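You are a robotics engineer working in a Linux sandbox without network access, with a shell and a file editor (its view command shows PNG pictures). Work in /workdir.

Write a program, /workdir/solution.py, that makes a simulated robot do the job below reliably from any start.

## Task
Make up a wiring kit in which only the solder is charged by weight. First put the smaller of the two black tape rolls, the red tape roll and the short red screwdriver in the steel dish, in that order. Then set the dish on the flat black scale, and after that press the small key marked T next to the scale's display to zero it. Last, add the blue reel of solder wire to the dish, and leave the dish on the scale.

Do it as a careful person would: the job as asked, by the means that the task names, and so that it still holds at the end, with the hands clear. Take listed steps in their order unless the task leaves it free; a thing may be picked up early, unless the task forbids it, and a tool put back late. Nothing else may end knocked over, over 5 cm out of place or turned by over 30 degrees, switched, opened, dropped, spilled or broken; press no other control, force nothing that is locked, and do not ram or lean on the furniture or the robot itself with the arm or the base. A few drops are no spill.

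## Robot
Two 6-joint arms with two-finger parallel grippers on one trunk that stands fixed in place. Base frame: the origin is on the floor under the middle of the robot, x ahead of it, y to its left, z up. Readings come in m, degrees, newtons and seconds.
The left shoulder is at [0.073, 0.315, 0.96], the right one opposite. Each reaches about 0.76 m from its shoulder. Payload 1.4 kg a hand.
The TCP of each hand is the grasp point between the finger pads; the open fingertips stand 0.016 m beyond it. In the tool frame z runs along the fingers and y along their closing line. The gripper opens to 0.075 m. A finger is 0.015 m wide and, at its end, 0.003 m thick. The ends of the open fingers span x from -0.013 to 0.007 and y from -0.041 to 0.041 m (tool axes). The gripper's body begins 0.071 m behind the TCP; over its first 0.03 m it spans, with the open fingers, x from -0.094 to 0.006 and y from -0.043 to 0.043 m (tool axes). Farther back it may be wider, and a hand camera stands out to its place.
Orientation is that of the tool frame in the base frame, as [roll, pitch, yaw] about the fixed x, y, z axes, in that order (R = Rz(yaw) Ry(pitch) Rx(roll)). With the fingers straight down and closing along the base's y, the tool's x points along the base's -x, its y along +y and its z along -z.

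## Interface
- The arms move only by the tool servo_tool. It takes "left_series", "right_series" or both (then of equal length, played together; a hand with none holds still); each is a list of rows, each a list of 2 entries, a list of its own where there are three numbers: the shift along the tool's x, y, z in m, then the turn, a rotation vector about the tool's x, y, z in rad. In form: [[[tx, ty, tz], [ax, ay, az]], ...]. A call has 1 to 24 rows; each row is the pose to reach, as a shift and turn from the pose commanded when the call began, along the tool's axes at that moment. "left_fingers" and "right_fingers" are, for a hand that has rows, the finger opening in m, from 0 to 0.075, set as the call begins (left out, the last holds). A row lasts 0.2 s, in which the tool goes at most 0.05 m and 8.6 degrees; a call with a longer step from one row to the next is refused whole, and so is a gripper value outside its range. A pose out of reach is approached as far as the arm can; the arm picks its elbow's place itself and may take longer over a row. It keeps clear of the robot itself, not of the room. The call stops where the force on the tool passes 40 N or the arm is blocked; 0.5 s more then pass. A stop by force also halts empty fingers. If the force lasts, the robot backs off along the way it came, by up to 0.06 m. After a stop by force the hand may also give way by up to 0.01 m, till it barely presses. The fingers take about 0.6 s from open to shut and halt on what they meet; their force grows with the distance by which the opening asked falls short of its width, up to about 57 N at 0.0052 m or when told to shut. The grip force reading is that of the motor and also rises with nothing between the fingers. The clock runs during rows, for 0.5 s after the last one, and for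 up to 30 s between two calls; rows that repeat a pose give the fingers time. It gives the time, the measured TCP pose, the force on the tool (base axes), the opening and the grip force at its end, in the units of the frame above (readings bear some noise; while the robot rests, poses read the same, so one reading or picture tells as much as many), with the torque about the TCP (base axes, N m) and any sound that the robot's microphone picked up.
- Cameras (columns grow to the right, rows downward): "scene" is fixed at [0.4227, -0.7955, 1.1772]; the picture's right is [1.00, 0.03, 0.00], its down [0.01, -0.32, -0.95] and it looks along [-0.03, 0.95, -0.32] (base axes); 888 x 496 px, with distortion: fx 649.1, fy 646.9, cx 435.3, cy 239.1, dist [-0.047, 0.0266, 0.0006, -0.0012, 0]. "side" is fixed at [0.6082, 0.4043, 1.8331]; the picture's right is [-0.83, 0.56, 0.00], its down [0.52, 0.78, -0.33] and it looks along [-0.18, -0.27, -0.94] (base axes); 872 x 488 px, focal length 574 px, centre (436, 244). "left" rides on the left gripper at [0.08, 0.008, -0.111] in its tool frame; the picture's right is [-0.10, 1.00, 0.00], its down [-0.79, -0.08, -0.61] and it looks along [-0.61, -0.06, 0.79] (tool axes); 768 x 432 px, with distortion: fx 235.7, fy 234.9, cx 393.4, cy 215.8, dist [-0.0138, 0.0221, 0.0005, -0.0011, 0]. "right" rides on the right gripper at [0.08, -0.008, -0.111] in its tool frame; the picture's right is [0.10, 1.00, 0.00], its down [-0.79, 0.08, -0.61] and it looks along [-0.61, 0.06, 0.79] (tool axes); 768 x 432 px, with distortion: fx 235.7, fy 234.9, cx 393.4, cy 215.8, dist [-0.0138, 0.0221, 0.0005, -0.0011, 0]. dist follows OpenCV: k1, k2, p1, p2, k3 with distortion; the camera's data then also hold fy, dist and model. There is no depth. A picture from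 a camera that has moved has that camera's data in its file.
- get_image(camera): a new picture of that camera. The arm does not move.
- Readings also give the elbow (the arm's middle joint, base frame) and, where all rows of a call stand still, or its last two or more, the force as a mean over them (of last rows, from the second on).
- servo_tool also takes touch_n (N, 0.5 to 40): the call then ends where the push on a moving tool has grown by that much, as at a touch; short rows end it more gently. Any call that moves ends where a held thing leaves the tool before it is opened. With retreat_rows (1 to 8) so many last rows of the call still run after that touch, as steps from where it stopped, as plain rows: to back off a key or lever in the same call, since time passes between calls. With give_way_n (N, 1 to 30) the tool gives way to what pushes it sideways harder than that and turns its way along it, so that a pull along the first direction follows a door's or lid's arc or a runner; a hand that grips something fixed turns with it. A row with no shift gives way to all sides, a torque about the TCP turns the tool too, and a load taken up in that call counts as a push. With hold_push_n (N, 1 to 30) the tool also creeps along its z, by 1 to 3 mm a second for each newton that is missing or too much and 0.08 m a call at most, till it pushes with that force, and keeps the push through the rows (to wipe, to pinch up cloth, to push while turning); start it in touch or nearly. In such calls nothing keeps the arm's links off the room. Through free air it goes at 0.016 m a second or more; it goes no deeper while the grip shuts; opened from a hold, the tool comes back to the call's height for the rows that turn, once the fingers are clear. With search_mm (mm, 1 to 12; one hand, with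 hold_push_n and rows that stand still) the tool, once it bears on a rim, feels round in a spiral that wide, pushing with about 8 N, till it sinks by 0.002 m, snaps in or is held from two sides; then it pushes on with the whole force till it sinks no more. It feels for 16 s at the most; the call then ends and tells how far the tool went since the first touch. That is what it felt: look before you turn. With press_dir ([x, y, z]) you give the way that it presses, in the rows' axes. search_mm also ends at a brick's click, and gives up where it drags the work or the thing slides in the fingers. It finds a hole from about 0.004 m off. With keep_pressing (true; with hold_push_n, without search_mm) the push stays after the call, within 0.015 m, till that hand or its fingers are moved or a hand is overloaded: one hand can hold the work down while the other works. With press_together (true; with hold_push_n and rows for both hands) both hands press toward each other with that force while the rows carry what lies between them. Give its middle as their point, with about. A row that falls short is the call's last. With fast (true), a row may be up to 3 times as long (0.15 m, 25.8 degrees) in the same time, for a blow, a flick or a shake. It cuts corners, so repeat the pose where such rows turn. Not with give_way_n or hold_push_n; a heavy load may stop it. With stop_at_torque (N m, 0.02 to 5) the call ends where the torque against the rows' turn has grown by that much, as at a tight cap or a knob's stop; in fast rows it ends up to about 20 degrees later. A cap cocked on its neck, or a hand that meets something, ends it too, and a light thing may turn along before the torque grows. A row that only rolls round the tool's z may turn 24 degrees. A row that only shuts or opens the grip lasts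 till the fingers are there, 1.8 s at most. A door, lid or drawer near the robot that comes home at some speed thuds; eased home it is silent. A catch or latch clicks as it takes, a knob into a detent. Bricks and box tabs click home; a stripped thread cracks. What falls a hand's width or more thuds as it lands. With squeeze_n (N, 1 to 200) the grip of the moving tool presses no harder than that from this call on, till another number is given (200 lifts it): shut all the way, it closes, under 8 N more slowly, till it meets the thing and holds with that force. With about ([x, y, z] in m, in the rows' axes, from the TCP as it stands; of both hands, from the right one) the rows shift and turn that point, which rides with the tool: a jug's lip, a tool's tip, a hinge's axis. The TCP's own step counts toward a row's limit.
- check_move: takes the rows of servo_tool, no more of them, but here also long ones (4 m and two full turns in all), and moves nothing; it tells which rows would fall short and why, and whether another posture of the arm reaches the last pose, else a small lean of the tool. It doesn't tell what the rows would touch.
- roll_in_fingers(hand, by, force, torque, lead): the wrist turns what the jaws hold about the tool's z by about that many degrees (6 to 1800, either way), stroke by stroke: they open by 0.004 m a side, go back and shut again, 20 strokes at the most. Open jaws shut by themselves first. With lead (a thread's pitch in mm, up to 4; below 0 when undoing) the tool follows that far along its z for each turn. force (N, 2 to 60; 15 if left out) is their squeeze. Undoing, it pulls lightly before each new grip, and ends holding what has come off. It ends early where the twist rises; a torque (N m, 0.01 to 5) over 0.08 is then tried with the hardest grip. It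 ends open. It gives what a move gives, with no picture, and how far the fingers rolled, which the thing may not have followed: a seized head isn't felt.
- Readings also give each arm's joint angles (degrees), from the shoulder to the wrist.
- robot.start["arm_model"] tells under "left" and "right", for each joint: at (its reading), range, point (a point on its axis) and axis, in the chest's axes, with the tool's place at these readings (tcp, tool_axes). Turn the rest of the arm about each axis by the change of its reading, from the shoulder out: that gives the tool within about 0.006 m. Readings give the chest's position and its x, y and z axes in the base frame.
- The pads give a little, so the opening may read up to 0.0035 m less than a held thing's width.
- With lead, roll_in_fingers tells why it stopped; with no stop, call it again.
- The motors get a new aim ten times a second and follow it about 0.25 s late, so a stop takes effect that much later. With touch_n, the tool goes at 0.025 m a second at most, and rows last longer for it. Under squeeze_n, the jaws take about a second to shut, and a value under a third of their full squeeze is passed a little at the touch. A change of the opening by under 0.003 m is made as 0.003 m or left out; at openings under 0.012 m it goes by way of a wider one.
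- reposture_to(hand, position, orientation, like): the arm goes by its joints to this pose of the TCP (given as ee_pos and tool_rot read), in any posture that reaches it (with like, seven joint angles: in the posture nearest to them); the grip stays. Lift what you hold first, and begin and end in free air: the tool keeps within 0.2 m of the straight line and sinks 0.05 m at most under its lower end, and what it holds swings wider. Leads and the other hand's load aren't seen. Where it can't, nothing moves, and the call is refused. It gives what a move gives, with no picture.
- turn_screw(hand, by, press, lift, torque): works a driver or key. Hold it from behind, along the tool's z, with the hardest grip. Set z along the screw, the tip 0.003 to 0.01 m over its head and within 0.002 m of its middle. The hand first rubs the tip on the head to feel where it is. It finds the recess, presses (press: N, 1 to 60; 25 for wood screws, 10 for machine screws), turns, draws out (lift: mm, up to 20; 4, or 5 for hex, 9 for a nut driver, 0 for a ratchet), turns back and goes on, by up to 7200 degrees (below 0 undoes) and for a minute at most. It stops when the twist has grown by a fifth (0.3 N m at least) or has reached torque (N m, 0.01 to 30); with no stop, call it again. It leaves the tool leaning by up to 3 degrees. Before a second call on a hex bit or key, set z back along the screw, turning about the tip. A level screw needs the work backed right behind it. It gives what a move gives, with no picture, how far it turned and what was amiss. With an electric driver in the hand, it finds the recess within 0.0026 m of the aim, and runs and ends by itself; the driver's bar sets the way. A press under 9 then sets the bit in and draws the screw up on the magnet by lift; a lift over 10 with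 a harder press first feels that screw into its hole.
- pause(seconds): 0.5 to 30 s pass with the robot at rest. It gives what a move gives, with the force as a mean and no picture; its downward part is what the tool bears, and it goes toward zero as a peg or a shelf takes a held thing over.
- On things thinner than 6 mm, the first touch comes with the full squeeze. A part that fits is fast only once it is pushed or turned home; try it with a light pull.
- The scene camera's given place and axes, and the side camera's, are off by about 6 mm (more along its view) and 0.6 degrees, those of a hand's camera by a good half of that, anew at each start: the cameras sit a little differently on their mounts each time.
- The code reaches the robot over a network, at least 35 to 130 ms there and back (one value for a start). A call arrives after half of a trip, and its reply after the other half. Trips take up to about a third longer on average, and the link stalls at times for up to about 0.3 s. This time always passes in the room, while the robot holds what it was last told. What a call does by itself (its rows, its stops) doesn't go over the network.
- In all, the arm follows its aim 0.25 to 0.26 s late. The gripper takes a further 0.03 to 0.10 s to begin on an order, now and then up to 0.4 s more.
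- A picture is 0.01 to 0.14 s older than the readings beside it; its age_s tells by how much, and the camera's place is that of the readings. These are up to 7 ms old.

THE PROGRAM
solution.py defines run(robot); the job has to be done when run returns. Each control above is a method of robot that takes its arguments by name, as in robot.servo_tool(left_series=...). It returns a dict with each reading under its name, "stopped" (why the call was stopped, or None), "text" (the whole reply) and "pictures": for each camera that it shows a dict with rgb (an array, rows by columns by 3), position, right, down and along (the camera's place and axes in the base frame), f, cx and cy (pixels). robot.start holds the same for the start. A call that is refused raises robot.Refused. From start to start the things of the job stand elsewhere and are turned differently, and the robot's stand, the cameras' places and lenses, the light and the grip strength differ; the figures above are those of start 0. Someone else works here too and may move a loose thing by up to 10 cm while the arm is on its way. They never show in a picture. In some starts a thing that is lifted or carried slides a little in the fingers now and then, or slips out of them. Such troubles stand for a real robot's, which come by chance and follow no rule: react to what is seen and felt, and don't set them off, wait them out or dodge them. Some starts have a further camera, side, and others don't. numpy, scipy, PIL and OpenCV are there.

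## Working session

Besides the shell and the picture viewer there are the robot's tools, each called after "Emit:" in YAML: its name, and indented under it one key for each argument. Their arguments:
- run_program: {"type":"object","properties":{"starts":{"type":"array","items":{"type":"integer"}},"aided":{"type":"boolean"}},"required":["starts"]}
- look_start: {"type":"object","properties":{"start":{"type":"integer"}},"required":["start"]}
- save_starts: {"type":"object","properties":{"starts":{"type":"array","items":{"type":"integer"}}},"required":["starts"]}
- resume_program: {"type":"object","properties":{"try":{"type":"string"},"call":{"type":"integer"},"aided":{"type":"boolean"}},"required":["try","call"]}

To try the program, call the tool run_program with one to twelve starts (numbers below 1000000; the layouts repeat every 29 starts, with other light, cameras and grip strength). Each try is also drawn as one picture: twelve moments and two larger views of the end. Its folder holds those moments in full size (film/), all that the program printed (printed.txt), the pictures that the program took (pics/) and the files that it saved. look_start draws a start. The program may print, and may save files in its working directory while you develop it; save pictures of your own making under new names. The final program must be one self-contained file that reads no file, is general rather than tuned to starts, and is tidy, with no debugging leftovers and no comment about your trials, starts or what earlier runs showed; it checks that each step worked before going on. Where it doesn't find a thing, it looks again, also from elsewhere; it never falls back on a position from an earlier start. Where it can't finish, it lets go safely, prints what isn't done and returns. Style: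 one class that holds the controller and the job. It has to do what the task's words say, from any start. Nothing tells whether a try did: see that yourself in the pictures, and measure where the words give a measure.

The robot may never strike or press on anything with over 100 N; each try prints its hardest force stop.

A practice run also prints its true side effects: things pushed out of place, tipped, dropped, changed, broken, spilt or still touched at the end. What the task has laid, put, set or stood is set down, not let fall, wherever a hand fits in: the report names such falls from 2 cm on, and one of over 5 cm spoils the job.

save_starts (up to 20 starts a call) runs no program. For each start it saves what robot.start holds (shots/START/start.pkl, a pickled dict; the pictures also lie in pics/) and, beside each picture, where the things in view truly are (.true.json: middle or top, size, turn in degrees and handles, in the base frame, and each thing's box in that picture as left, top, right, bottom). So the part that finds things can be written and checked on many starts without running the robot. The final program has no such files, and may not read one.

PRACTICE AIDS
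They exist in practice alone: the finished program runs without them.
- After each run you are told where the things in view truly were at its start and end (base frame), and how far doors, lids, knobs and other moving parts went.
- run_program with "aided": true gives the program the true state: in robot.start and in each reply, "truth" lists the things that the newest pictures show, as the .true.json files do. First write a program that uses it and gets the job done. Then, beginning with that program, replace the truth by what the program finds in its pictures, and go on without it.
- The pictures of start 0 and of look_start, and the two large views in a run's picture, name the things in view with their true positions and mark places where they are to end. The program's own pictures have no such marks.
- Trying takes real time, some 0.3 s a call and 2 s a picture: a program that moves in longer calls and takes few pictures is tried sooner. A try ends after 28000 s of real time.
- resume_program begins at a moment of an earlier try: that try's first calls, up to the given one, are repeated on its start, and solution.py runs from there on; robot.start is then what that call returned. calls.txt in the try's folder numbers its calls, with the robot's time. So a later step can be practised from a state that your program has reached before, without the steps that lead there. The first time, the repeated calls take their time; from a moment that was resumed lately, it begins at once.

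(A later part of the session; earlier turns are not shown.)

Emit:
run_program:
  starts: [113,114,115,116,117,118]
  aided: true

```text
start 113: the program ran to its end; ended at 488 s after 273 calls; force stops 0; side effects: none; picture: runs/033_start113/film.png
truly, at the start (base frame, m): insulating tape middle [0.543, 0.258, 0.786], turned -90.0 degrees; steel parts dish middle [0.424, 0.277, 0.783], turned -92.0 degrees; insulating tape middle [0.552, 0.245, 0.768], turned -90.0 degrees; short screwdriver middle [0.732, 0.253, 0.77], turned -99.0 degrees; kitchen scale middle [0.522, -0.195, 0.769], turned -10.0 degrees; kitchen scale tare button middle [0.561, -0.289, 0.779], slid to -0.0 (shut 0.0, open 0.002); solder reel middle [0.513, -0.018, 0.783], turned -56.0 degrees; soldering iron middle [0.559, 0.145, 0.837], turned 28.0 degrees; handle rest middle [0.439, 0.08, 0.808], turned -152.0 degrees; slip-joint pliers middle [0.555, 0.122, 0.768], turned -155.0 degrees; slip-joint pliers handle middle [0.545, 0.096, 0.768], turned to 0.0 degrees (shut 0.0, open 28.0); tape scrap middle [0.597, 0.232, 0.766], turned -90.0 degrees; long-nose pliers handle middle [0.599, 0.298, 0.766], turned to -0.0 degrees (shut 0.0, open 28.0); guitar string middle [0.501, 0.459, 0.767]; long-nose pliers middle [0.618, 0.314, 0.766], turned -173.0 degrees; large screwdriver middle [0.691, 0.398, 0.773], turned -65.0 degrees
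truly, at the end (base frame, m): insulating tape middle [0.554, -0.197, 0.801], turned -49.0 degrees; steel parts dish middle [0.523, -0.185, 0.799], turned -91.0 degrees; insulating tape middle [0.519, -0.152, 0.8], turned -39.0 degrees; short screwdriver middle [0.538, -0.173, 0.819], turned -134.0 degrees; kitchen scale middle [0.522, -0.195, 0.769], turned -10.0 degrees; kitchen scale tare button middle [0.561, -0.289, 0.779], slid to -0.0 (shut 0.0, open 0.002); solder reel middle [0.503, -0.206, 0.815], turned 75.0 degrees; guitar string middle [0.502, 0.527, 0.777]; guitar string middle [0.501, 0.459, 0.767]; guitar string middle [0.543, 0.541, 0.776]; guitar string middle [0.488, 0.703, 0.815]; guitar neck middle [0.579, 0.51, 0.781], turned -33.0 degrees; guitar string middle [0.483, 0.716, 0.814]; long-nose pliers middle [0.618, 0.314, 0.766], turned -174.0 degrees
truly, parts that move: kitchen scale tare button slides from 0 (shut) to 2 (open) mm: -0 at the start, -0 to 2 on the way, -0 at the end; slip-joint pliers handle turns from 0 (shut) to 28 (open) degrees: 0 at the start, 0 to 0 on the way, 0 at the end; long-nose pliers handle turns from 0 (shut) to 28 (open) degrees: -0 at the start, -0 to -0 on the way, -0 at the end; sixth tuner key turns from 0 (shut) to 360 (open) degrees: -0 at the start, -0 to -0 on the way, -0 at the end; fifth tuner key turns from 0 (shut) to 360 (open) degrees: -0 at the start, -0 to -0 on the way, -0 at the end; third tuner key turns from 0 (shut) to 360 (open) degrees: -0 at the start, -0 to -0 on the way, -0 at the end
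The wiring kit is made up.

start 114: the program ran to its end; ended at 474 s after 257 calls; force stops 0; side effects: none; picture: runs/033_start114/film.png
truly, at the start (base frame, m): insulating tape middle [0.493, 0.308, 0.786], turned -90.0 degrees; steel parts dish middle [0.374, 0.327, 0.783], turned -92.0 degrees; insulating tape middle [0.502, 0.295, 0.768], turned -90.0 degrees; short screwdriver middle [0.682, 0.303, 0.77], turned -99.0 degrees; kitchen scale middle [0.423, -0.164, 0.769], turned -65.0 degrees; kitchen scale tare button middle [0.369, -0.25, 0.779], slid to -0.0 (shut 0.0, open 0.002); solder reel middle [0.428, 0.033, 0.783], turned -92.0 degrees; soldering iron middle [0.509, 0.195, 0.837], turned 28.0 degrees; handle rest middle [0.389, 0.13, 0.808], turned -152.0 degrees; slip-joint pliers middle [0.505, 0.172, 0.768], turned -155.0 degrees; long-nose pliers handle middle [0.549, 0.348, 0.766], turned to -0.0 degrees (shut 0.0, open 28.0); tape scrap middle [0.547, 0.282, 0.766], turned -90.0 degrees; guitar string middle [0.451, 0.509, 0.767]; long-nose pliers middle [0.568, 0.364, 0.766], turned -173.0 degrees; slip-joint pliers handle middle [0.495, 0.146, 0.768], turned to 0.0 degrees (shut 0.0, open 28.0); large screwdriver middle [0.641, 0.448, 0.773], turned -65.0 degrees
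truly, at the end (base frame, m): insulating tape middle [0.451, -0.191, 0.801], turned 177.0 degrees; steel parts dish middle [0.431, -0.159, 0.799], turned -143.0 degrees; insulating tape middle [0.451, -0.133, 0.8], turned -90.0 degrees; short screwdriver middle [0.455, -0.161, 0.819], turned -168.0 degrees; kitchen scale middle [0.423, -0.164, 0.769], turned -65.0 degrees; kitchen scale tare button middle [0.369, -0.25, 0.779], slid to -0.0 (shut 0.0, open 0.002); solder reel middle [0.396, -0.172, 0.815], turned -147.0 degrees; guitar string middle [0.451, 0.509, 0.767]; guitar string middle [0.452, 0.577, 0.777]; guitar neck middle [0.529, 0.56, 0.781], turned -33.0 degrees; guitar string middle [0.438, 0.753, 0.815]; long-nose pliers middle [0.567, 0.364, 0.766], turned -174.0 degrees; long-nose pliers handle middle [0.548, 0.349, 0.766], turned to -0.0 degrees (shut 0.0, open 28.0); guitar string middle [0.441, 0.757, 0.813]; guitar string middle [0.433, 0.766, 0.814]; soldering iron middle [0.516, 0.197, 0.836], turned 29.0 degrees
truly, parts that move: kitchen scale tare button slides from 0 (shut) to 2 (open) mm: -0 at the start, -0 to 2 on the way, -0 at the end; long-nose pliers handle turns from 0 (shut) to 28 (open) degrees: -0 at the start, -0 to -0 on the way, -0 at the end; slip-joint pliers handle turns from 0 (shut) to 28 (open) degrees: 0 at the start, 0 to 0 on the way, 0 at the end; sixth tuner key turns from 0 (shut) to 360 (open) degrees: -0 at the start, -0 to -0 on the way, -0 at the end; fifth tuner key turns from 0 (shut) to 360 (open) degrees: -0 at the start, -0 to -0 on the way, -0 at the end; fourth tuner key turns from 0 (shut) to 360 (open) degrees: -0 at the start, -0 to -0 on the way, -0 at the end
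Mishap: the dish is not seen at its place
The wiring kit is made up.

start 115: the program ran to its end; ended at 442 s after 243 calls; force stops 0; side effects: none; picture: runs/033_start115/film.png
truly, at the start (base frame, m): insulating tape middle [0.493, 0.308, 0.786], turned -90.0 degrees; steel parts dish middle [0.374, 0.327, 0.783], turned -92.0 degrees; insulating tape middle [0.502, 0.295, 0.768], turned -90.0 degrees; short screwdriver middle [0.682, 0.303, 0.77], turned -99.0 degrees; kitchen scale middle [0.423, -0.198, 0.769], turned 108.0 degrees; kitchen scale tare button middle [0.488, -0.119, 0.779], slid to -0.0 (shut 0.0, open 0.002); solder reel middle [0.364, -0.004, 0.783], turned 152.0 degrees; handle rest middle [0.389, 0.13, 0.808], turned -152.0 degrees; soldering iron middle [0.509, 0.195, 0.837], turned 28.0 degrees; slip-joint pliers middle [0.505, 0.172, 0.768], turned -155.0 degrees; slip-joint pliers handle middle [0.495, 0.146, 0.768], turned to 0.0 degrees (shut 0.0, open 28.0); tape scrap middle [0.547, 0.282, 0.766], turned -90.0 degrees; long-nose pliers handle middle [0.549, 0.348, 0.766], turned to -0.0 degrees (shut 0.0, open 28.0); long-nose pliers middle [0.568, 0.364, 0.766], turned -173.0 degrees; guitar string middle [0.451, 0.509, 0.767]; cloth tape middle [0.579, 0.046, 0.784], turned -90.0 degrees
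truly, at the end (base frame, m): insulating tape middle [0.442, -0.214, 0.801], turned -130.0 degrees; steel parts dish middle [0.405, -0.206, 0.799], turned -92.0 degrees; insulating tape middle [0.4, -0.174, 0.8], turned -39.0 degrees; short screwdriver middle [0.422, -0.191, 0.819], turned -124.0 degrees; kitchen scale middle [0.423, -0.198, 0.769], turned 108.0 degrees; kitchen scale tare button middle [0.488, -0.119, 0.779], slid to -0.0 (shut 0.0, open 0.002); solder reel middle [0.386, -0.241, 0.815], turned -106.0 degrees; guitar string middle [0.451, 0.509, 0.767]; guitar string middle [0.452, 0.577, 0.777]; guitar string middle [0.493, 0.591, 0.776]; guitar neck middle [0.529, 0.56, 0.781], turned -33.0 degrees; guitar string middle [0.438, 0.753, 0.815]; guitar string middle [0.441, 0.757, 0.813]; guitar string middle [0.433, 0.766, 0.814]; long-nose pliers middle [0.568, 0.364, 0.766], turned -173.0 degrees; long-nose pliers handle middle [0.549, 0.348, 0.766], turned to -0.0 degrees (shut 0.0, open 28.0)
truly, parts that move: kitchen scale tare button slides from 0 (shut) to 2 (open) mm: -0 at the start, -0 to 2 on the way, -0 at the end; slip-joint pliers handle turns from 0 (shut) to 28 (open) degrees: 0 at the start, 0 to 0 on the way, 0 at the end; long-nose pliers handle turns from 0 (shut) to 28 (open) degrees: -0 at the start, -0 to -0 on the way, -0 at the end; sixth tuner key turns from 0 (shut) to 360 (open) degrees: -0 at the start, -0 to -0 on the way, -0 at the end; fifth tuner key turns from 0 (shut) to 360 (open) degrees: -0 at the start, -0 to -0 on the way, -0 at the end; fourth tuner key turns from 0 (shut) to 360 (open) degrees: -0 at the start, -0 to -0 on the way, -0 at the end; third tuner key turns from 0 (shut) to 360 (open) degrees: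 -0 at the start, -0 to -0 on the way, -0 at the end; second tuner key turns from 0 (shut) to 360 (open) degrees: -0 at the start, -0 to -0 on the way, -0 at the end
The wiring kit is made up.

start 116: the program ran to its end; ended at 981 s after 429 calls; force stops 0; side effects: none; picture: runs/033_start116/film.png
truly, at the start (base frame, m): insulating tape middle [0.543, 0.308, 0.786], turned -90.0 degrees; steel parts dish middle [0.424, 0.327, 0.783], turned -92.0 degrees; insulating tape middle [0.552, 0.295, 0.768], turned -90.0 degrees; short screwdriver middle [0.732, 0.303, 0.77], turned -99.0 degrees; kitchen scale middle [0.462, -0.168, 0.769], turned 115.0 degrees; kitchen scale tare button middle [0.517, -0.082, 0.779], slid to -0.0 (shut 0.0, open 0.002); solder reel middle [0.458, 0.009, 0.783], turned -106.0 degrees; handle rest middle [0.439, 0.13, 0.808], turned -152.0 degrees; soldering iron middle [0.559, 0.195, 0.837], turned 28.0 degrees; slip-joint pliers middle [0.555, 0.172, 0.768], turned -155.0 degrees; guitar string middle [0.501, 0.509, 0.767]; slip-joint pliers handle middle [0.545, 0.146, 0.768], turned to 0.0 degrees (shut 0.0, open 28.0); tape scrap middle [0.597, 0.282, 0.766], turned -90.0 degrees; long-nose pliers handle middle [0.599, 0.348, 0.766], turned to -0.0 degrees (shut 0.0, open 28.0); long-nose pliers middle [0.618, 0.364, 0.766], turned -173.0 degrees; string offcut middle [0.464, 0.588, 0.763]
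truly, at the end (base frame, m): insulating tape middle [0.461, 0.315, 0.785], turned -21.0 degrees; steel parts dish middle [0.425, 0.327, 0.783], turned -93.0 degrees; insulating tape middle [0.42, 0.355, 0.785], turned -100.0 degrees; short screwdriver middle [0.79, 0.285, 0.77], turned 127.0 degrees; kitchen scale middle [0.462, -0.168, 0.769], turned 115.0 degrees; kitchen scale tare button middle [0.517, -0.082, 0.779], slid to -0.0 (shut 0.0, open 0.002); solder reel middle [0.458, 0.009, 0.783], turned -106.0 degrees; guitar string middle [0.501, 0.509, 0.767]; guitar string middle [0.502, 0.577, 0.777]; guitar string middle [0.543, 0.591, 0.776]; guitar neck middle [0.579, 0.56, 0.781], turned -33.0 degrees; guitar string middle [0.488, 0.753, 0.815]; guitar string middle [0.491, 0.757, 0.813]; guitar string middle [0.483, 0.766, 0.814]; long-nose pliers middle [0.618, 0.364, 0.766], turned -173.0 degrees; long-nose pliers handle middle [0.599, 0.348, 0.766], turned to -0.0 degrees (shut 0.0, open 28.0)
truly, parts that move: kitchen scale tare button slides from 0 (shut) to 2 (open) mm: -0 at the start, -0 to -0 on the way, -0 at the end; slip-joint pliers handle turns from 0 (shut) to 28 (open) degrees: 0 at the start, 0 to 0 on the way, 0 at the end; long-nose pliers handle turns from 0 (shut) to 28 (open) degrees: -0 at the start, -0 to -0 on the way, -0 at the end; sixth tuner key turns from 0 (shut) to 360 (open) degrees: -0 at the start, -0 to -0 on the way, -0 at the end; fifth tuner key turns from 0 (shut) to 360 (open) degrees: -0 at the start, -0 to -0 on the way, -0 at the end; third tuner key turns from 0 (shut) to 360 (open) degrees: -0 at the start, -0 to -0 on the way, -0 at the end; second tuner key turns from 0 (shut) to 360 (open) degrees: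 -0 at the start, -0 to -0 on the way, -0 at the end; fourth tuner key turns from 0 (shut) to 360 (open) degrees: -0 at the start, -0 to -0 on the way, -0 at the end
Mishap: the fingers do not hold the screwdriver as they should
Mishap: the screwdriver is not seen at its place
Mishap: the fingers meet something on the way to the screwdriver
Mishap: the screwdriver is not seen at its place
Mishap: the screwdriver is not seen at its place
Mishap: the screwdriver is not to be seen
Mishap: the screwdriver is not seen at its place
Mishap: the way is out of the left arm's reach
Mishap: the screwdriver is not seen at its place
Mishap: the fingers meet something on the way to the screwdriver
Mishap: the screwdriver is not seen at its place
Mishap: the fingers meet something on the way to the screwdriver
Mishap: the screwdriver is not seen at its place
Mishap: the screwdriver is not to be seen
Mishap: the screwdriver is not seen at its place
Not done: put the screwdriver in the dish; set the dish on the scale; zero the scale; add the solder reel to the dish

start 117: the program ran to its end; ended at 664 s after 355 calls; force stops 0; side effects: none; picture: runs/033_start117/film.png
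truly, at the start (base frame, m): insulating tape middle [0.543, 0.308, 0.786], turned -90.0 degrees; steel parts dish middle [0.424, 0.327, 0.783], turned -92.0 degrees; insulating tape middle [0.552, 0.295, 0.768], turned -90.0 degrees; short screwdriver middle [0.732, 0.303, 0.77], turned -99.0 degrees; kitchen scale middle [0.476, -0.188, 0.769], turned 97.0 degrees; kitchen scale tare button middle [0.554, -0.123, 0.779], slid to -0.0 (shut 0.0, open 0.002); solder reel middle [0.434, 0.008, 0.783], turned 18.0 degrees; handle rest middle [0.439, 0.13, 0.808], turned -152.0 degrees; soldering iron middle [0.559, 0.195, 0.837], turned 28.0 degrees; guitar string middle [0.501, 0.509, 0.767]; guitar string middle [0.502, 0.577, 0.777]; slip-joint pliers handle middle [0.545, 0.146, 0.768], turned to 0.0 degrees (shut 0.0, open 28.0); slip-joint pliers middle [0.555, 0.172, 0.768], turned -155.0 degrees; guitar string middle [0.543, 0.591, 0.776]; guitar string middle [0.488, 0.753, 0.815]; guitar string middle [0.49, 0.757, 0.813]
truly, at the end (base frame, m): insulating tape middle [0.497, -0.204, 0.801], turned -128.0 degrees; steel parts dish middle [0.46, -0.196, 0.799], turned -91.0 degrees; insulating tape middle [0.45, -0.164, 0.8], turned -62.0 degrees; short screwdriver middle [0.471, -0.178, 0.817], turned -133.0 degrees; kitchen scale middle [0.476, -0.188, 0.769], turned 97.0 degrees; kitchen scale tare button middle [0.554, -0.123, 0.779], slid to -0.0 (shut 0.0, open 0.002); solder reel middle [0.446, -0.219, 0.815], turned 85.0 degrees; string offcut middle [0.464, 0.588, 0.763]; guitar string middle [0.501, 0.509, 0.767]; guitar string middle [0.502, 0.577, 0.777]; guitar string middle [0.543, 0.591, 0.776]; guitar neck middle [0.579, 0.56, 0.781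], turned -33.0 degrees; long-nose pliers middle [0.617, 0.364, 0.766], turned -174.0 degrees; soldering iron middle [0.564, 0.197, 0.836], turned 29.0 degrees; long-nose pliers handle middle [0.598, 0.349, 0.766], turned to -0.0 degrees (shut 0.0, open 28.0); handle rest middle [0.439, 0.13, 0.808], turned -152.0 degrees
truly, parts that move: kitchen scale tare button slides from 0 (shut) to 2 (open) mm: -0 at the start, -0 to 2 on the way, -0 at the end; slip-joint pliers handle turns from 0 (shut) to 28 (open) degrees: 0 at the start, 0 to 0 on the way, 0 at the end; long-nose pliers handle turns from 0 (shut) to 28 (open) degrees: -0 at the start, -0 to -0 on the way, -0 at the end; sixth tuner key turns from 0 (shut) to 360 (open) degrees: -0 at the start, -0 to -0 on the way, -0 at the end; fifth tuner key turns from 0 (shut) to 360 (open) degrees: -0 at the start, -0 to -0 on the way, -0 at the end; second tuner key turns from 0 (shut) to 360 (open) degrees: -0 at the start, -0 to -0 on the way, -0 at the end
Mishap: stopped in row 5 (right hand): the held thing left the tool; the commanded pose is now the measured one
Mishap: the reel is not seen at its place
Mishap: stopped in row 6 (right hand): the held thing left the tool; the commanded pose is now the measured one
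Mishap: stopped in row 4 (right hand): the held thing left the tool; the commanded pose is now the measured one
The wiring kit is made up.

start 118: the program ran to its end; ended at 467 s after 249 calls; force stops 0; side effects: none; picture: runs/033_start118/film.png
truly, at the start (base frame, m): insulating tape middle [0.493, 0.258, 0.786], turned -90.0 degrees; steel parts dish middle [0.374, 0.277, 0.783], turned -92.0 degrees; insulating tape middle [0.502, 0.245, 0.768], turned -90.0 degrees; short screwdriver middle [0.682, 0.253, 0.77], turned -99.0 degrees; kitchen scale middle [0.451, -0.204, 0.769], turned 170.0 degrees; kitchen scale tare button middle [0.411, -0.11, 0.779], slid to -0.0 (shut 0.0, open 0.002); solder reel middle [0.469, -0.03, 0.783], turned -169.0 degrees; handle rest middle [0.389, 0.08, 0.808], turned -152.0 degrees; soldering iron middle [0.509, 0.145, 0.837], turned 28.0 degrees; slip-joint pliers handle middle [0.495, 0.096, 0.768], turned to 0.0 degrees (shut 0.0, open 28.0); slip-joint pliers middle [0.505, 0.122, 0.768], turned -155.0 degrees; tape scrap middle [0.547, 0.232, 0.766], turned -90.0 degrees; long-nose pliers handle middle [0.549, 0.298, 0.766], turned to -0.0 degrees (shut 0.0, open 28.0); long-nose pliers middle [0.568, 0.314, 0.766], turned -173.0 degrees; guitar string middle [0.451, 0.459, 0.767]; cloth tape middle [0.579, -0.004, 0.784], turned -90.0 degrees
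truly, at the end (base frame, m): insulating tape middle [0.485, -0.226, 0.801], turned -64.0 degrees; steel parts dish middle [0.452, -0.212, 0.799], turned -95.0 degrees; insulating tape middle [0.449, -0.182, 0.8], turned -94.0 degrees; short screwdriver middle [0.469, -0.201, 0.819], turned -131.0 degrees; kitchen scale middle [0.451, -0.204, 0.769], turned 170.0 degrees; kitchen scale tare button middle [0.411, -0.11, 0.779], slid to -0.0 (shut 0.0, open 0.002); solder reel middle [0.427, -0.243, 0.815], turned -137.0 degrees; guitar string middle [0.452, 0.527, 0.777]; guitar string middle [0.451, 0.459, 0.767]; guitar string middle [0.493, 0.541, 0.776]; guitar string middle [0.438, 0.703, 0.815]; guitar neck middle [0.529, 0.51, 0.781], turned -33.0 degrees; guitar string middle [0.441, 0.707, 0.813]; long-nose pliers middle [0.568, 0.314, 0.766], turned -174.0 degrees; long-nose pliers handle middle [0.548, 0.299, 0.766], turned to -0.0 degrees (shut 0.0, open 28.0); large screwdriver middle [0.641, 0.398, 0.773], turned -65.0 degrees
truly, parts that move: kitchen scale tare button slides from 0 (shut) to 2 (open) mm: -0 at the start, -0 to 2 on the way, -0 at the end; slip-joint pliers handle turns from 0 (shut) to 28 (open) degrees: 0 at the start, 0 to 0 on the way, 0 at the end; long-nose pliers handle turns from 0 (shut) to 28 (open) degrees: -0 at the start, -0 to -0 on the way, -0 at the end; sixth tuner key turns from 0 (shut) to 360 (open) degrees: -0 at the start, -0 to -0 on the way, -0 at the end; fifth tuner key turns from 0 (shut) to 360 (open) degrees: -0 at the start, -0 to -0 on the way, -0 at the end; fourth tuner key turns from 0 (shut) to 360 (open) degrees: -0 at the start, -0 to -0 on the way, -0 at the end; third tuner key turns from 0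 (shut) to 360 (open) degrees: -0 at the start, -0 to -0 on the way, -0 at the end
The wiring kit is made up.
```

```bash
cd /workdir; cat tools/lg.sh; ls runs/033_start116; grep -n "put_in_dish screwdriver" runs/033_start116/*.txt | head -3
```

```text
#!/bin/bash
# lg.sh run from to [grep -v pattern]
sed 's/^\[\([0-9]*\) [0-9]*s\]/\1/' /workdir/runs/$1/log.txt | awk -v a=${2:-0} -v b=${3:-9999} '$1>=a && $1<=b' | grep -v "${4:-XXXX}" | sed 's/ \+/ /g; s/0\.\([0-9]\{3\}\)[0-9]/.\1/g' | cut -c1-170
calls.txt
film
film.png
log.pkl
log.txt
looks.pkl
pics
printed.txt
solution.py
stock.pkl
runs/033_start116/log.txt:108:[113 872s] >put_in_dish screwdriver
runs/033_start116/log.txt:143:[146 994s] >put_in_dish screwdriver
runs/033_start116/log.txt:168:[158 1069s] >put_in_dish screwdriver
```

```bash
cd /workdir && sed -n 108,200p runs/033_start116/log.txt | sed 's/^\[\([0-9]*\) [0-9]*s\]/\1/; s/ \+/ /g; s/0\.\([0-9]\{3\}\)[0-9]/.\1/g' | cut -c1-170; cat tools/lk.py | head -30; cat tools/calls.py
```

```text
113 >put_in_dish screwdriver
113 >pick screwdriver 
113 plan_grasp screwdriver -> left (.685,.298,.780 h9 lean36 tilt10) .047 
113 >approach screwdriver left (.685,.298,.780 h9 lean36 tilt10) .047
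115 travel left (.683,.307,.825 h9 lean36 tilt10) -> n=2 off=[-2.4 -0.8 5.3]
116 fingers left .047 -> gap .046 0.0
117 settle left (.683,.307,.825 h9 lean36 tilt10) .003 -> [-2.3 0.4 -1.2] n=1 lag=[-1.1 1.4 -6.7] F=[0.1, -1.7, 0.1]
118 look left -> #8 q3=41 res=[ 1.5 -2. 1.4 -0. -0.1 -0.2]
118 refine screwdriver [.688,.299,.769 y9 t0,0] 0.50 shift [-0.1 1.5 0. ]
118 confirm screwdriver -> True 
119 settle left (.684,.305,.808 h9 lean36 tilt10) .002 .020 -> [ 1.3 -0.5 0.1] n=1 lag=[-0.2 0.9 -6.3] F=[3.0, -0.4, 1.9]
123 settle left (.684,.301,.792 h9 lean36 tilt10) .002 .020 -> [0.5 0.5 0.7] n=4 lag=[ 1.1 -2.2 -4.6] F=[-12.4, 0.9, 0.3]
129 settle left (.685,.299,.780 h9 lean36 tilt10) -> [-0.2 -0.1 -1.5] n=6 lag=[-13.3 -2.5 -15.9] F=[3.9, 0.9, 1.0]
129 lower left (.685,.299,.780 h9 lean36 tilt10) .020 -> .001 
130 fingers left .030 -> gap .030 0.1
131 fingers left .027 -> gap .027 0.2
132 fingers left .024 -> gap .024 4.3
133 fingers left .021 -> gap .020 0.0
134 fingers left 0 -> gap 0.0 40.3
135 fingers left 0 -> gap 0.0 40.2
136 fingers left .047 -> gap .046 0.0
136 pick RAISED the fingers do not hold the screwdriver as they should
136 put_in_dish RAISED the fingers do not hold the screwdriver as they should
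136 PRINT Mishap: the fingers do not hold the screwdriver as they should
136 >recover 
137 fingers left .056 -> gap .056 0.0
139 fingers left .075 -> gap .074 0.0
139 >find screwdriver
141 travel left (.628,.358,.895 h90 lean0 tilt25) -> n=2 off=[-0.9 -1.3 5.4]
142 look left -> #9 q3=57 res=[-0.7 -0. 0.6 0. 0. 0.1]
142 search screwdriver [.747,.268,.769 y38 t0,0] 0.73 views 1
145 travel left (.647,.328,.895 h-93 lean15 tilt-24) -> n=3 off=[0.4 2.3 6.1]
146 look left -> #10 q3=48 res=[-0.3 0.3 1.2 -0. -0.1 -0.1]
146 search screwdriver [.747,.263,.769 y41 t0,0] 0.67 views 2
146 find screwdriver -> <2> [.747,.263,.769 y41 t0,0]
146 >put_in_dish screwdriver
146 >pick screwdriver 
146 plan_grasp screwdriver -> left (.743,.262,.778 h36 lean54 tilt7) .047 
146 >approach screwdriver left (.743,.262,.778 h36 lean54 tilt7) .047
148 travel left (.737,.269,.823 h36 lean54 tilt7) -> n=2 off=[ 2. -1.9 6.3]
149 fingers left .047 -> gap .046 0.0
149 settle left (.737,.269,.823 h36 lean54 tilt7) .003 -> [-0.3 1.9 -0.1] n=0 lag=[-0.4 2. -0.3] F=[-5.6, 0.2, -0.4]
150 look left -> #11 q3=38 res=[0. 0. 0. 0. 0. 0.]
150 refine screwdriver [.747,.263,.769 y41 t0,0] 0.13 shift [0. 0. 0.]
150 confirm screwdriver -> False 
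150 approach RAISED the screwdriver is not seen at its place
150 pick RAISED the screwdriver is not seen at its place
150 put_in_dish RAISED the screwdriver is not seen at its place
150 PRINT Mishap: the screwdriver is not seen at its place
150 >recover 
151 fingers left .056 -> gap 0.057 0.0
153 fingers left .075 -> gap .074 0.0
153 >find screwdriver
154 travel left (.647,.323,.895 h57 lean30 tilt21) -> n=1 off=[-2.8 0.8 3.2]
155 look left -> #12 q3=65 res=[ 0.4 -1.4 2.6 -0.1 -0.4 -0. ]
155 search screwdriver [.749,.266,.769 y40 t0,0] 0.67 views 1
157 travel left (.649,.326,.895 h-93 lean0 tilt-25) -> n=2 off=[1.2 1.4 4.3]
158 look left -> #13 q3=50 res=[-0.8 -2.1 1.6 -0.2 -0.1 -0.1]
158 search screwdriver [.753,.266,.769 y42 t0,0] 0.64 views 2
158 find screwdriver -> <2> [.753,.266,.769 y42 t0,0]
158 >put_in_dish screwdriver
158 >pick screwdriver 
158 plan_grasp screwdriver -> left (.748,.264,.777 h37 lean57 tilt7) .047 
158 >approach screwdriver left (.748,.264,.777 h37 lean57 tilt7) .047
160 travel left (.743,.271,.822 h37 lean57 tilt7) -> n=2 off=[-0. -1.1 6.6]
161 fingers left .047 -> gap .046 0.0
162 settle left (.743,.271,.822 h37 lean57 tilt7) .003 -> [1.1 1.1 1.8] n=1 lag=[ 0.9 2.4 -5.4] F=[-15.2, 1.5, 1.8]
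163 look left -> #14 q3=39 res=[0. 0. 0. 0. 0. 0.]
163 refine screwdriver [.753,.266,.769 y42 t0,0] 0.13 shift [0. 0. 0.]
163 confirm screwdriver -> False 
165 settle left (.745,.268,.805 h37 lean57 tilt7) .002 .020 -> [-0.5 -1. 1.5] n=2 lag=[-0.9 -0.7 -4.6] F=[4.0, -0.9, 0.6]
166 settle left (.747,.266,.789 h37 lean57 tilt7) .002 .020 -> [ 0.2 -2. -1.6] n=1 lag=[-0.8 -2.6 -6.2] F=[-10.4, 2.0, 1.7]
168 settle left (.748,.264,.777 h37 lean57 tilt7) -> [-3.5 -0.6 -8.4] n=2 lag=[ -7.7 -4.4 -23.8] F=[-6.9, 2.9, 6.0]
168 lower left (.748,.264,.777 h37 lean57 tilt7) .020 -> .008 
168 pick RAISED the fingers meet something on the way to the screwdriver
168 put_in_dish RAISED the fingers meet something on the way to the screwdriver
168 PRINT Mishap: the fingers meet something on the way to the screwdriver
168 >recover 
169 fingers left .056 -> gap 0.057 0.0
171 fingers left .075 -> gap .074 0.0
171 >find screwdriver
172 travel left (.653,.326,.895 h57 lean30 tilt21) -> n=1 off=[-2.4 -0.4 5.1]
173 look left -> #15 q3=64 res=[ 0.9 -1.1 2.8 -0.1 -0.4 -0. ]
173 search screwdriver [.749,.266,.769 y39 t0,0] 0.69 views 1
175 travel left (.649,.326,.895 h-93 lean0 tilt-25) -> n=2 off=[-1. 1.2 5.6]
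176 look left -> #16 q3=50 res=[ 0.1 -1.7 1.1 -0.1 -0.2 -0.3]
176 search screwdriver [.747,.262,.769 y41 t0,0] 0.64 views 2
176 find screwdriver -> <2> [.747,.262,.769 y41 t0,0]
176 >put_in_dish screwdriver
176 >pick screwdriver 
176 plan_grasp screwdriver -> left (.743,.261,.778 h36 lean54 tilt7) .047 
176 >approach screwdriver left (.743,.261,.778 h36 lean54 tilt7) .047
178 travel left (.737,.268,.823 h36 lean54 tilt7) -> n=2 off=[ 2.1 -0.8 7.7]
import sys; sys.path[:0]=['/workdir/tools']
from dev import *
# lk.py run cols scale i j k ...
W=looks(sys.argv[1],[int(a) for a in sys.argv[4:]]); mont([drawn(v) for v in W],int(sys.argv[2]),'/workdir/view/a.png',float(sys.argv[3]),[f'#{v.n} call {v.call}' for v in W])
import sys; sys.path[:0]=['/workdir/tools']
from dev import *
# calls.py run hand from to [thing]
L=pickle.load(open(f'/workdir/runs/{sys.argv[1]}/log.pkl','rb')); h=sys.argv[2]
for i in range(int(sys.argv[3]),int(sys.argv[4])+1):
    n,k,r=L[i]
    if n!='servo_tool' or h+'_series' not in k: continue
    rows=np.array(k[h+'_series']); Rm=Rotation.from_euler('xyz',r[h+'_tool_rot'],degrees=True).as_matrix()
    t=[f"{t['centre']} t{t.get('tilt')}" for t in r.get('truth') or [] if len(sys.argv)>5 and sys.argv[5] in t['name']]
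    print(i,len(rows),'d',Rm@rows[-1,0]*1e3,np.degrees(Rm@rows[-1,1]),'at',np.array(r[h+'_ee_pos'])*1e3,np.degrees(Rm[:2,2]),'q',np.delete(r[h+'_joint angles'],2)[1:5],'Fz',r[h+'_contact_force'][2],'g',r[h+'_finger_gap'],*t,r['stopped'] or '','OOR' if 'out of reach' in r['text'] else '')
```

```bash
cd /workdir && python3 tools/calls.py 033_start116 left 117 140 "short screw"; python3 tools/lk.py 033_start116 2 1 8 9 10 11
```

```text
117 1 d [ 1.5  1.1 -5.3] [-0.2  0.2  0.4] at [697.5 309.5 840.2] [37.5 -3.1] q [66.4 41.1 31.7 85. ] Fz 0.1 g 0.0467 [0.732, 0.303, 0.77] t83  
119 3 d [ -3.2  -2.5 -19.7] [-0.1  0.5 -0. ] at [693.4 307.5 820.1] [36.9 -3. ] q [66.7 44.8 28.5 85.2] Fz 1.9 g 0.0467 [0.732, 0.303, 0.77] t83  
120 3 d [  2.   -3.9 -15.8] [ 0.  -0.3 -0.2] at [696.3 305.9 808.8] [37.3 -3.1] q [67.7 45.7 26.  85.2] Fz 1.0 g 0.0467 [0.732, 0.303, 0.77] t83  
121 1 d [-0.8 -2.3 -4.4] [ 0.1  0.2 -0.2] at [694.7 304.3 801.7] [37.2 -3.2] q [67.8 47.1 24.7 85.2] Fz 0.7 g 0.0467 [0.732, 0.303, 0.77] t83  
122 1 d [ 0.8 -0.8  2.6] [ 0.1  0.1 -0. ] at [694.6 304.2 801.5] [37.2 -3.2] q [67.8 47.1 24.7 85.2] Fz 0.4 g 0.0467 [0.732, 0.303, 0.77] t83  
123 1 d [ 0.9 -0.6  2.8] [ 0.1  0.1 -0. ] at [695.  303.  803.6] [37.2 -3.3] q [67.8 46.6 25.2 85.2] Fz 0.3 g 0.0467 [0.732, 0.303, 0.77] t83  
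124 2 d [  1.1  -2.  -11.3] [0.1 0.  0.1] at [698.2 300.  796.6] [37.2 -3. ] q [69.4 44.9 25.1 85.7] Fz 2.7 g 0.0467 [0.732, 0.303, 0.77] t83  
125 1 d [-2.1  0.9 -4.1] [-0.3  0.1  0.1] at [697.9 300.4 794.5] [37.1 -3. ] q [69.7 44.9 25.1 85.7] Fz 2.1 g 0.0467 [0.732, 0.303, 0.77] t83  
126 1 d [-1.8  0.5 -2.1] [-0.  -0.1 -0.2] at [700.3 301.  794.1] [38.1 -3. ] q [69.1 46.9 22.5 85.6] Fz 2.5 g 0.0467 [0.732, 0.303, 0.77] t83  
127 1 d [-4.2 -0.1 -1.6] [-0.1  1.2 -0.2] at [699.9 301.  793.8] [38.1 -2.9] q [69.  47.  22.4 85.6] Fz 0.5 g 0.0467 [0.732, 0.303, 0.77] t83  
128 1 d [-3.8 -0.1 -1.3] [-0.1  1.2 -0.2] at [698.  302.5 793.5] [37.7 -3. ] q [68.9 47.  23.1 85.4] Fz 0.6 g 0.0467 [0.732, 0.303, 0.77] t83  
129 1 d [-1.8 -1.5 -1.1] [-0.1  0.7 -0. ] at [696.3 301.  793.9] [37.3 -3.2] q [68.9 46.7 23.8 85.4] Fz 1.0 g 0.0467 [0.732, 0.303, 0.77] t83  
130 1 d [0. 0. 0.] [0. 0. 0.] at [692.  300.5 791.9] [36.4 -3.2] q [68.9 46.6 25.2 85.4] Fz 1.8 g 0.0307 [0.732, 0.303, 0.77] t83  
131 1 d [0. 0. 0.] [0. 0. 0.] at [692.  300.4 791.9] [36.4 -3.3] q [68.9 46.6 25.2 85.4] Fz 1.6 g 0.0278 [0.732, 0.303, 0.77] t83  
132 1 d [0. 0. 0.] [0. 0. 0.] at [691.7 300.1 791.6] [36.2 -3.4] q [68.9 46.6 25.2 85.3] Fz 1.4 g 0.0246 [0.733, 0.303, 0.771] t84  
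133 1 d [0. 0. 0.] [0. 0. 0.] at [690.7 300.  791.1] [36.1 -3.4] q [68.9 46.7 25.4 85.3] Fz 1.1 g 0.0202 [0.744, 0.304, 0.77] t83 stopped in row 1 (left hand): the held thing left the tool; the commanded pose is now the measured one 
134 1 d [0. 0. 0.] [0. 0. 0.] at [692.  300.7 792.4] [36.4 -3.3] q [68.8 46.7 25.1 85.4] Fz 0.6 g 0.0 [0.79, 0.285, 0.77] t83  
135 1 d [0. 0. 0.] [0. 0. 0.] at [692.  300.7 792.4] [36.4 -3.3] q [68.8 46.7 25.1 85.4] Fz 0.5 g 0.0 [0.79, 0.285, 0.77] t83  
136 1 d [0. 0. 0.] [0. 0. 0.] at [694.6 300.  794.6] [36.9 -3.4] q [68.7 46.7 24.5 85.2] Fz 0.2 g 0.0467 [0.79, 0.285, 0.77] t83  
137 1 d [0. 0. 0.] [0. 0. 0.] at [695.5 299.7 795.5] [37.2 -3.6] q [68.7 46.7 24.3 85. ] Fz 0.9 g 0.0566 [0.79, 0.285, 0.77] t83  
138 10 d [ 1.8 10.6 54.2] [ 0.  -1.3 -0.2] at [691.1 308.2 832.8] [36.4 -3.4] q [66.2 42.6 32.  84.7] Fz -2.7 g 0.057 [0.79, 0.285, 0.77] t83  
139 1 d [0. 0. 0.] [0. 0. 0.] at [691.3 308.3 835. ] [36.3 -3.4] q [66.2 42.1 32.5 84.7] Fz -1.8 g 0.0749 [0.79, 0.285, 0.77] t83  
140 13 d [-57.5  14.3  80.1] [-19.2   8.1  30.5] at [634.5 325.9 914.3] [31.5 -1.1] q [48.7 56.  42.2 85. ] Fz -1.3 g 0.0749 [0.79, 0.285, 0.77] t83  
```

View /workdir/view/a.png

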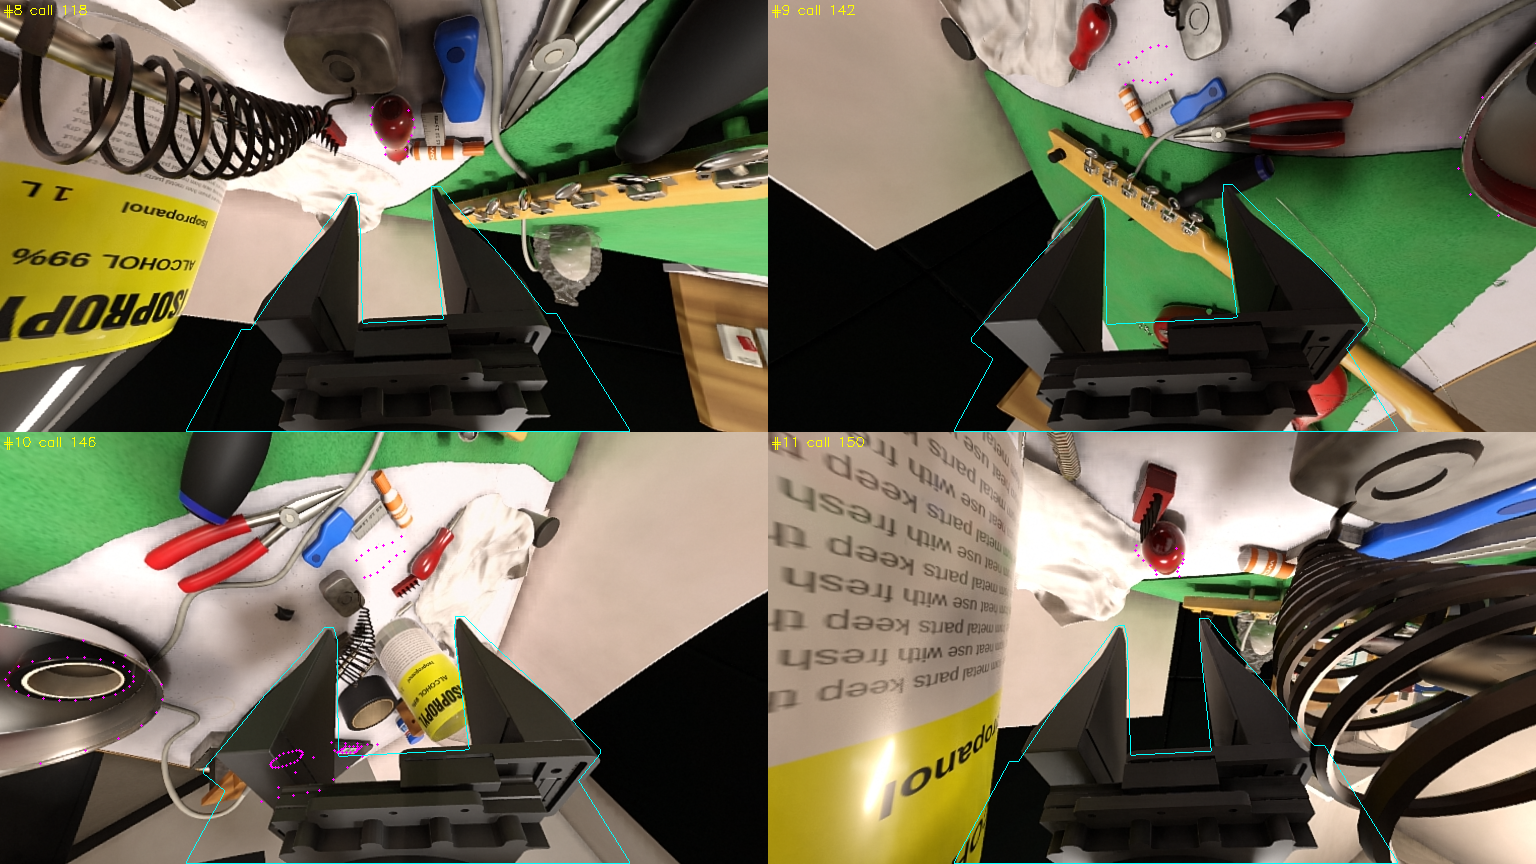

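```bash
cd /workdir && cat tools/dev.py; cat tools/rel.py; ls runs | tr '\n' ' '
```

```text
import sys, time, pickle, glob, os; sys.path[:0]=['/workdir','/workdir/tools']
import core; from core import *
from hook import *; from mont import mont
np.set_printoptions(linewidth=200,suppress=True,precision=1)
def surveyed(run):
    R=Replay(run); k=WiringKit(R); V=[]
    while len(V)<19:
        n,kw,r=R.L[R.i+1]
        if n=='get_image': V.append(k.picture(kw['camera']))
        else: k.reply=getattr(R,n)()
    for h,a in k.arms.items(): a.tips=find_fingertips([v for v in V if v.hand==h])
    return R,k,V
class Dry:
    """kinematic stand-in: checks row limits and reach"""
    class Refused(Exception): pass
    def __init__(s,start):
        s.start=start; s.r=dict(start); s.k=WiringKit(s); s.cmd={h:s.k.reading(h) for h in HANDS}; s.path=[]
    def servo_tool(s,**k):
        s.r=dict(s.r,stopped=None,text='')
        for h in HANDS:
            if h+'_series' not in k: continue
            rows=np.array(k[h+'_series']); assert 1<=len(rows)<=24
            P=s.cmd[h]@make_pose(Rotation.from_rotvec(rows[:,1]).as_matrix(),rows[:,0]); A=np.concatenate([[s.cmd[h]],P]); d=difference(A[1:],A[:-1])
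            assert norm(d[:,:3],axis=1).max()<0.05 and np.degrees(norm(d[:,3:],axis=1).max())<8.6,(norm(d[:,:3],axis=1).max(),np.degrees(norm(d[:,3:],axis=1).max()))
            q,m=inverse(s.k.arms[h],P)
            if m.min()<0: print('OUT OF REACH',h,m.min(),P[m.argmin(),:3,3])
            s.cmd[h]=P[-1]; s.path+=[(h,p) for p in P]
            s.r[h+'_ee_pos']=P[-1,:3,3]; s.r[h+'_tool_rot']=Rotation.from_matrix(P[-1,:3,:3]).as_euler('xyz',degrees=True); s.r[h+'_joint angles']=np.insert(np.degrees(q[-1]),2,0)
        return s.r
def calibrated(run,fresh=False):
    f=run+'/cal.pkl'; R,k,V=surveyed(run)
    if os.path.exists(f) and not fresh:
        poses,errs,k.landmarks=pickle.load(open(f,'rb'))
        for h in errs: k.arms[h].errors=errs[h]
        k.bench=np.percentile(k.landmarks.points[:,2],10)
        for v,p in zip(V,poses): v.pose=p; v.clear=clear_part(v,nudged(v.mount,errs[v.hand][12:]),gripper_parts(OPEN))
    else:
        k.calibrate(V); pickle.dump(([v.pose for v in V],{h:a.errors for h,a in k.arms.items()},k.landmarks),open(f,'wb'))
    return R,k,V
def later(R,k):
    """remaining looks of a run"""
    out=[]
    while R.i<R.stop:
        n,kw,r=R.L[R.i+1]
        if n=='get_image':
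            v=k.look(kw['camera']); v.call=R.i; v.truth=dict(R.truth); out.append(v)
        else: k.reply=getattr(R,n)()
    return out
def bgr(v): return v.rgb[...,::-1].copy()
def up(im): return np.ascontiguousarray(np.swapaxes(im,0,1)[::-1,::-1])
TN={'black tape':'black tape','red tape':'red tape','screwdriver':'short screwdriver','reel':'solder reel','dish':'steel parts dish','scale':'kitchen scale'}
def trueplace(name,tr):
    t=tr[TN[name]]; c=np.array(t['centre']); y=t.get('yaw',0)
    if name=='scale': return np.r_[c+[0,0,0.009]-0.0857*direction(y+90.),y]
    if name=='screwdriver': return np.r_[c-0.028*direction(y+107.)+[0,0,0.0035],y+107]
    if name=='reel': return np.r_[c+[0,0,0.005]-0.0045*direction(float(y)),0]
    return np.r_[c+[0,0,t['size'][2]/2],0]

def pl(pose): return np.r_[pose[:3,3],bearing(pose[:3,0])]
def perr(pose,tp):
    e=(pl(pose)-tp)*[1e3,1e3,1e3,1]; e[3]=wrapped(e[3]); return e
def looks(run,which=None):
    """the looks of a traced run, with pictures"""
    run=run if '/' in run else '/workdir/runs/'+run
    Ls=pickle.load(open(run+'/looks.pkl','rb')); F=sorted([f for f in glob.glob(run+'/pics/*.png') if not os.path.basename(f).startswith('000')],key=lambda f:int(os.path.basename(f).split('_')[0]))
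    off=len(F)-Ls[-1]['index']; out=[]
    for i in (range(len(Ls)) if which is None else which):
        v=Record(**Ls[i]); v.rgb=cv2.imread(F[v.index-1])[...,::-1].copy(); v.n=i
        v.clear=clear_part(v,nudged(v.mount,v.errors[12:]),gripper_parts(v.gap)+v.load); add_channels(v,v.bench); out.append(v)
    return out
def drawn(v,mask=True,things=True):
    im=bgr(v)
    if mask: cv2.drawContours(im,cv2.findContours(np.uint8(v.clear<0.5),cv2.RETR_LIST,cv2.CHAIN_APPROX_NONE)[0],-1,(255,255,0),1)
    for n,p in (v.poses.items() if things else []):
        if v.held and v.held.name==n: p=v.tool@v.held.pose
        th=THINGS[n]; pts={'scale':np.r_[box_edge(.03,.012,0,0),[KEY],SCALE_MIDDLE+box_edge(*SCALE_HALF,0,0)],'screwdriver':np.r_[handle_side(1,0),handle_side(-1,0)]}.get(n,ring(th.radius,24))
        for q in project(v,transform(p,pts)): cv2.circle(im,np.int32(q.round()),1,(255,0,255),-1)
    return im
def joint_log(run,hand):
    """call, rows, commanded joints (per row), read joints"""
    L=pickle.load(open(f'/workdir/runs/{run}/log.pkl','rb')); k=WiringKit(Record(start=L[0][2])); arm=k.arms[hand]; cmd=arm.command; out=[]
    for i,(n,kw,r) in enumerate(L):
        if n not in('servo_tool','pause'): continue
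        k.reply=r
        if n=='pause': P=cmd[None]
        elif hand+'_series' not in kw: continue
        else:
            rows=np.array(kw[hand+'_series']); P=cmd@make_pose(Rotation.from_rotvec(rows[:,1]).as_matrix(),rows[:,0])
        rd=k.reading(hand); cmd=rd if r['stopped'] or 'out of reach' in r['text'] else P[-1]
        q=np.degrees(inverse(arm,np.r_[P,[rd]])[0]); out.append(Record(call=i,c=q[:-1],q=q[-1],raw=np.degrees(k.angles(hand)),t=r['time_s'],reading=rd,command=cmd,reply=r))
    return out,arm
import sys,pickle,numpy as np
# rel.py run...: calls at which things moved within the dish
from scipy.spatial.transform import Rotation as Rot
for run in sys.argv[1:]:
    L=pickle.load(open(f'/workdir/runs/{run}/log.pkl','rb')); last={}; out=[]
    for i,(n,k,r) in enumerate(L):
        T={}
        for t in r.get('truth') or []:
            nm=t['name']
            if nm=='insulating tape': nm='black' if min(sorted(t['size'])[1:])<0.05 else 'red'
            T[{'short screwdriver':'driver','solder reel':'reel','steel parts dish':'dish'}.get(nm,nm)]=t
        if 'dish' not in T: continue
        D=np.array(T['dish']['centre']); R=Rot.from_euler('z',T['dish'].get('yaw',0),degrees=True).as_matrix(); ch=[]
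        for m in('black','red','driver','reel'):
            if m not in T: continue
            c=(np.array(T[m]['centre'])-D)@R*1e3
            if m in last and np.linalg.norm(last[m][:2])<60 and last[m][2]<24 and np.linalg.norm(c-last[m])>9: ch.append(f'{m}{(c-last[m]).round().astype(int).tolist()}')
            last[m]=c
        h='left' if 'left_series' in k else 'right'
        if ch: out.append(f'#{i} n{len(k.get(h+"_series",[]))} g{r.get(h+"_finger_gap")} t{T["dish"]["tilt"]} z{D[2]:.3f} '+' '.join(ch))
    print(run); [print('   ',o) for o in out[:6]]
003_start0 004_start0 004_start2 004_start3 004_start9 005_start0 005_start7 006_start0 007_start0 008_start1 008_start12 008_start19 008_start25 008_start3 008_start9 009_start1 009_start12 009_start19 009_start3 009_start9 010_start0 010_start19 011_start0 012_start0 013_start0 014_start0 014_start1 014_start19 014_start3 015_start0 015_start3 015_start34 015_start35 015_start41 015_start46 015_start47 015_start52 016_start0 017_start0 018_start47 018_start60 018_start62 018_start66 018_start68 018_start69 018_start71 018_start72 018_start73 018_start77 018_start83 018_start84 019_start47 019_start60 019_start71 019_start73 019_start74 019_start84 020_start71 021_start71 022_start71 022_start74 022_start78 022_start79 022_start80 022_start85 022_start86 023_start75 023_start76 023_start80 023_start81 023_start82 023_start86 023_start87 024_start75 025_start75 026_start104 026_start75 026_start88 026_start89 026_start91 026_start92 027_start104 028_start92 029_start93 029_start94 029_start95 029_start96 029_start97 029_start98 030_start100 030_start101 030_start102 030_start103 030_start105 030_start99 031_start100 031_start106 031_start107 031_start108 031_start129 032_start108 032_start109 032_start110 032_start111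 032_start112 032_start129 033_start113 033_start114 033_start115 033_start116 033_start117 033_start118 
```

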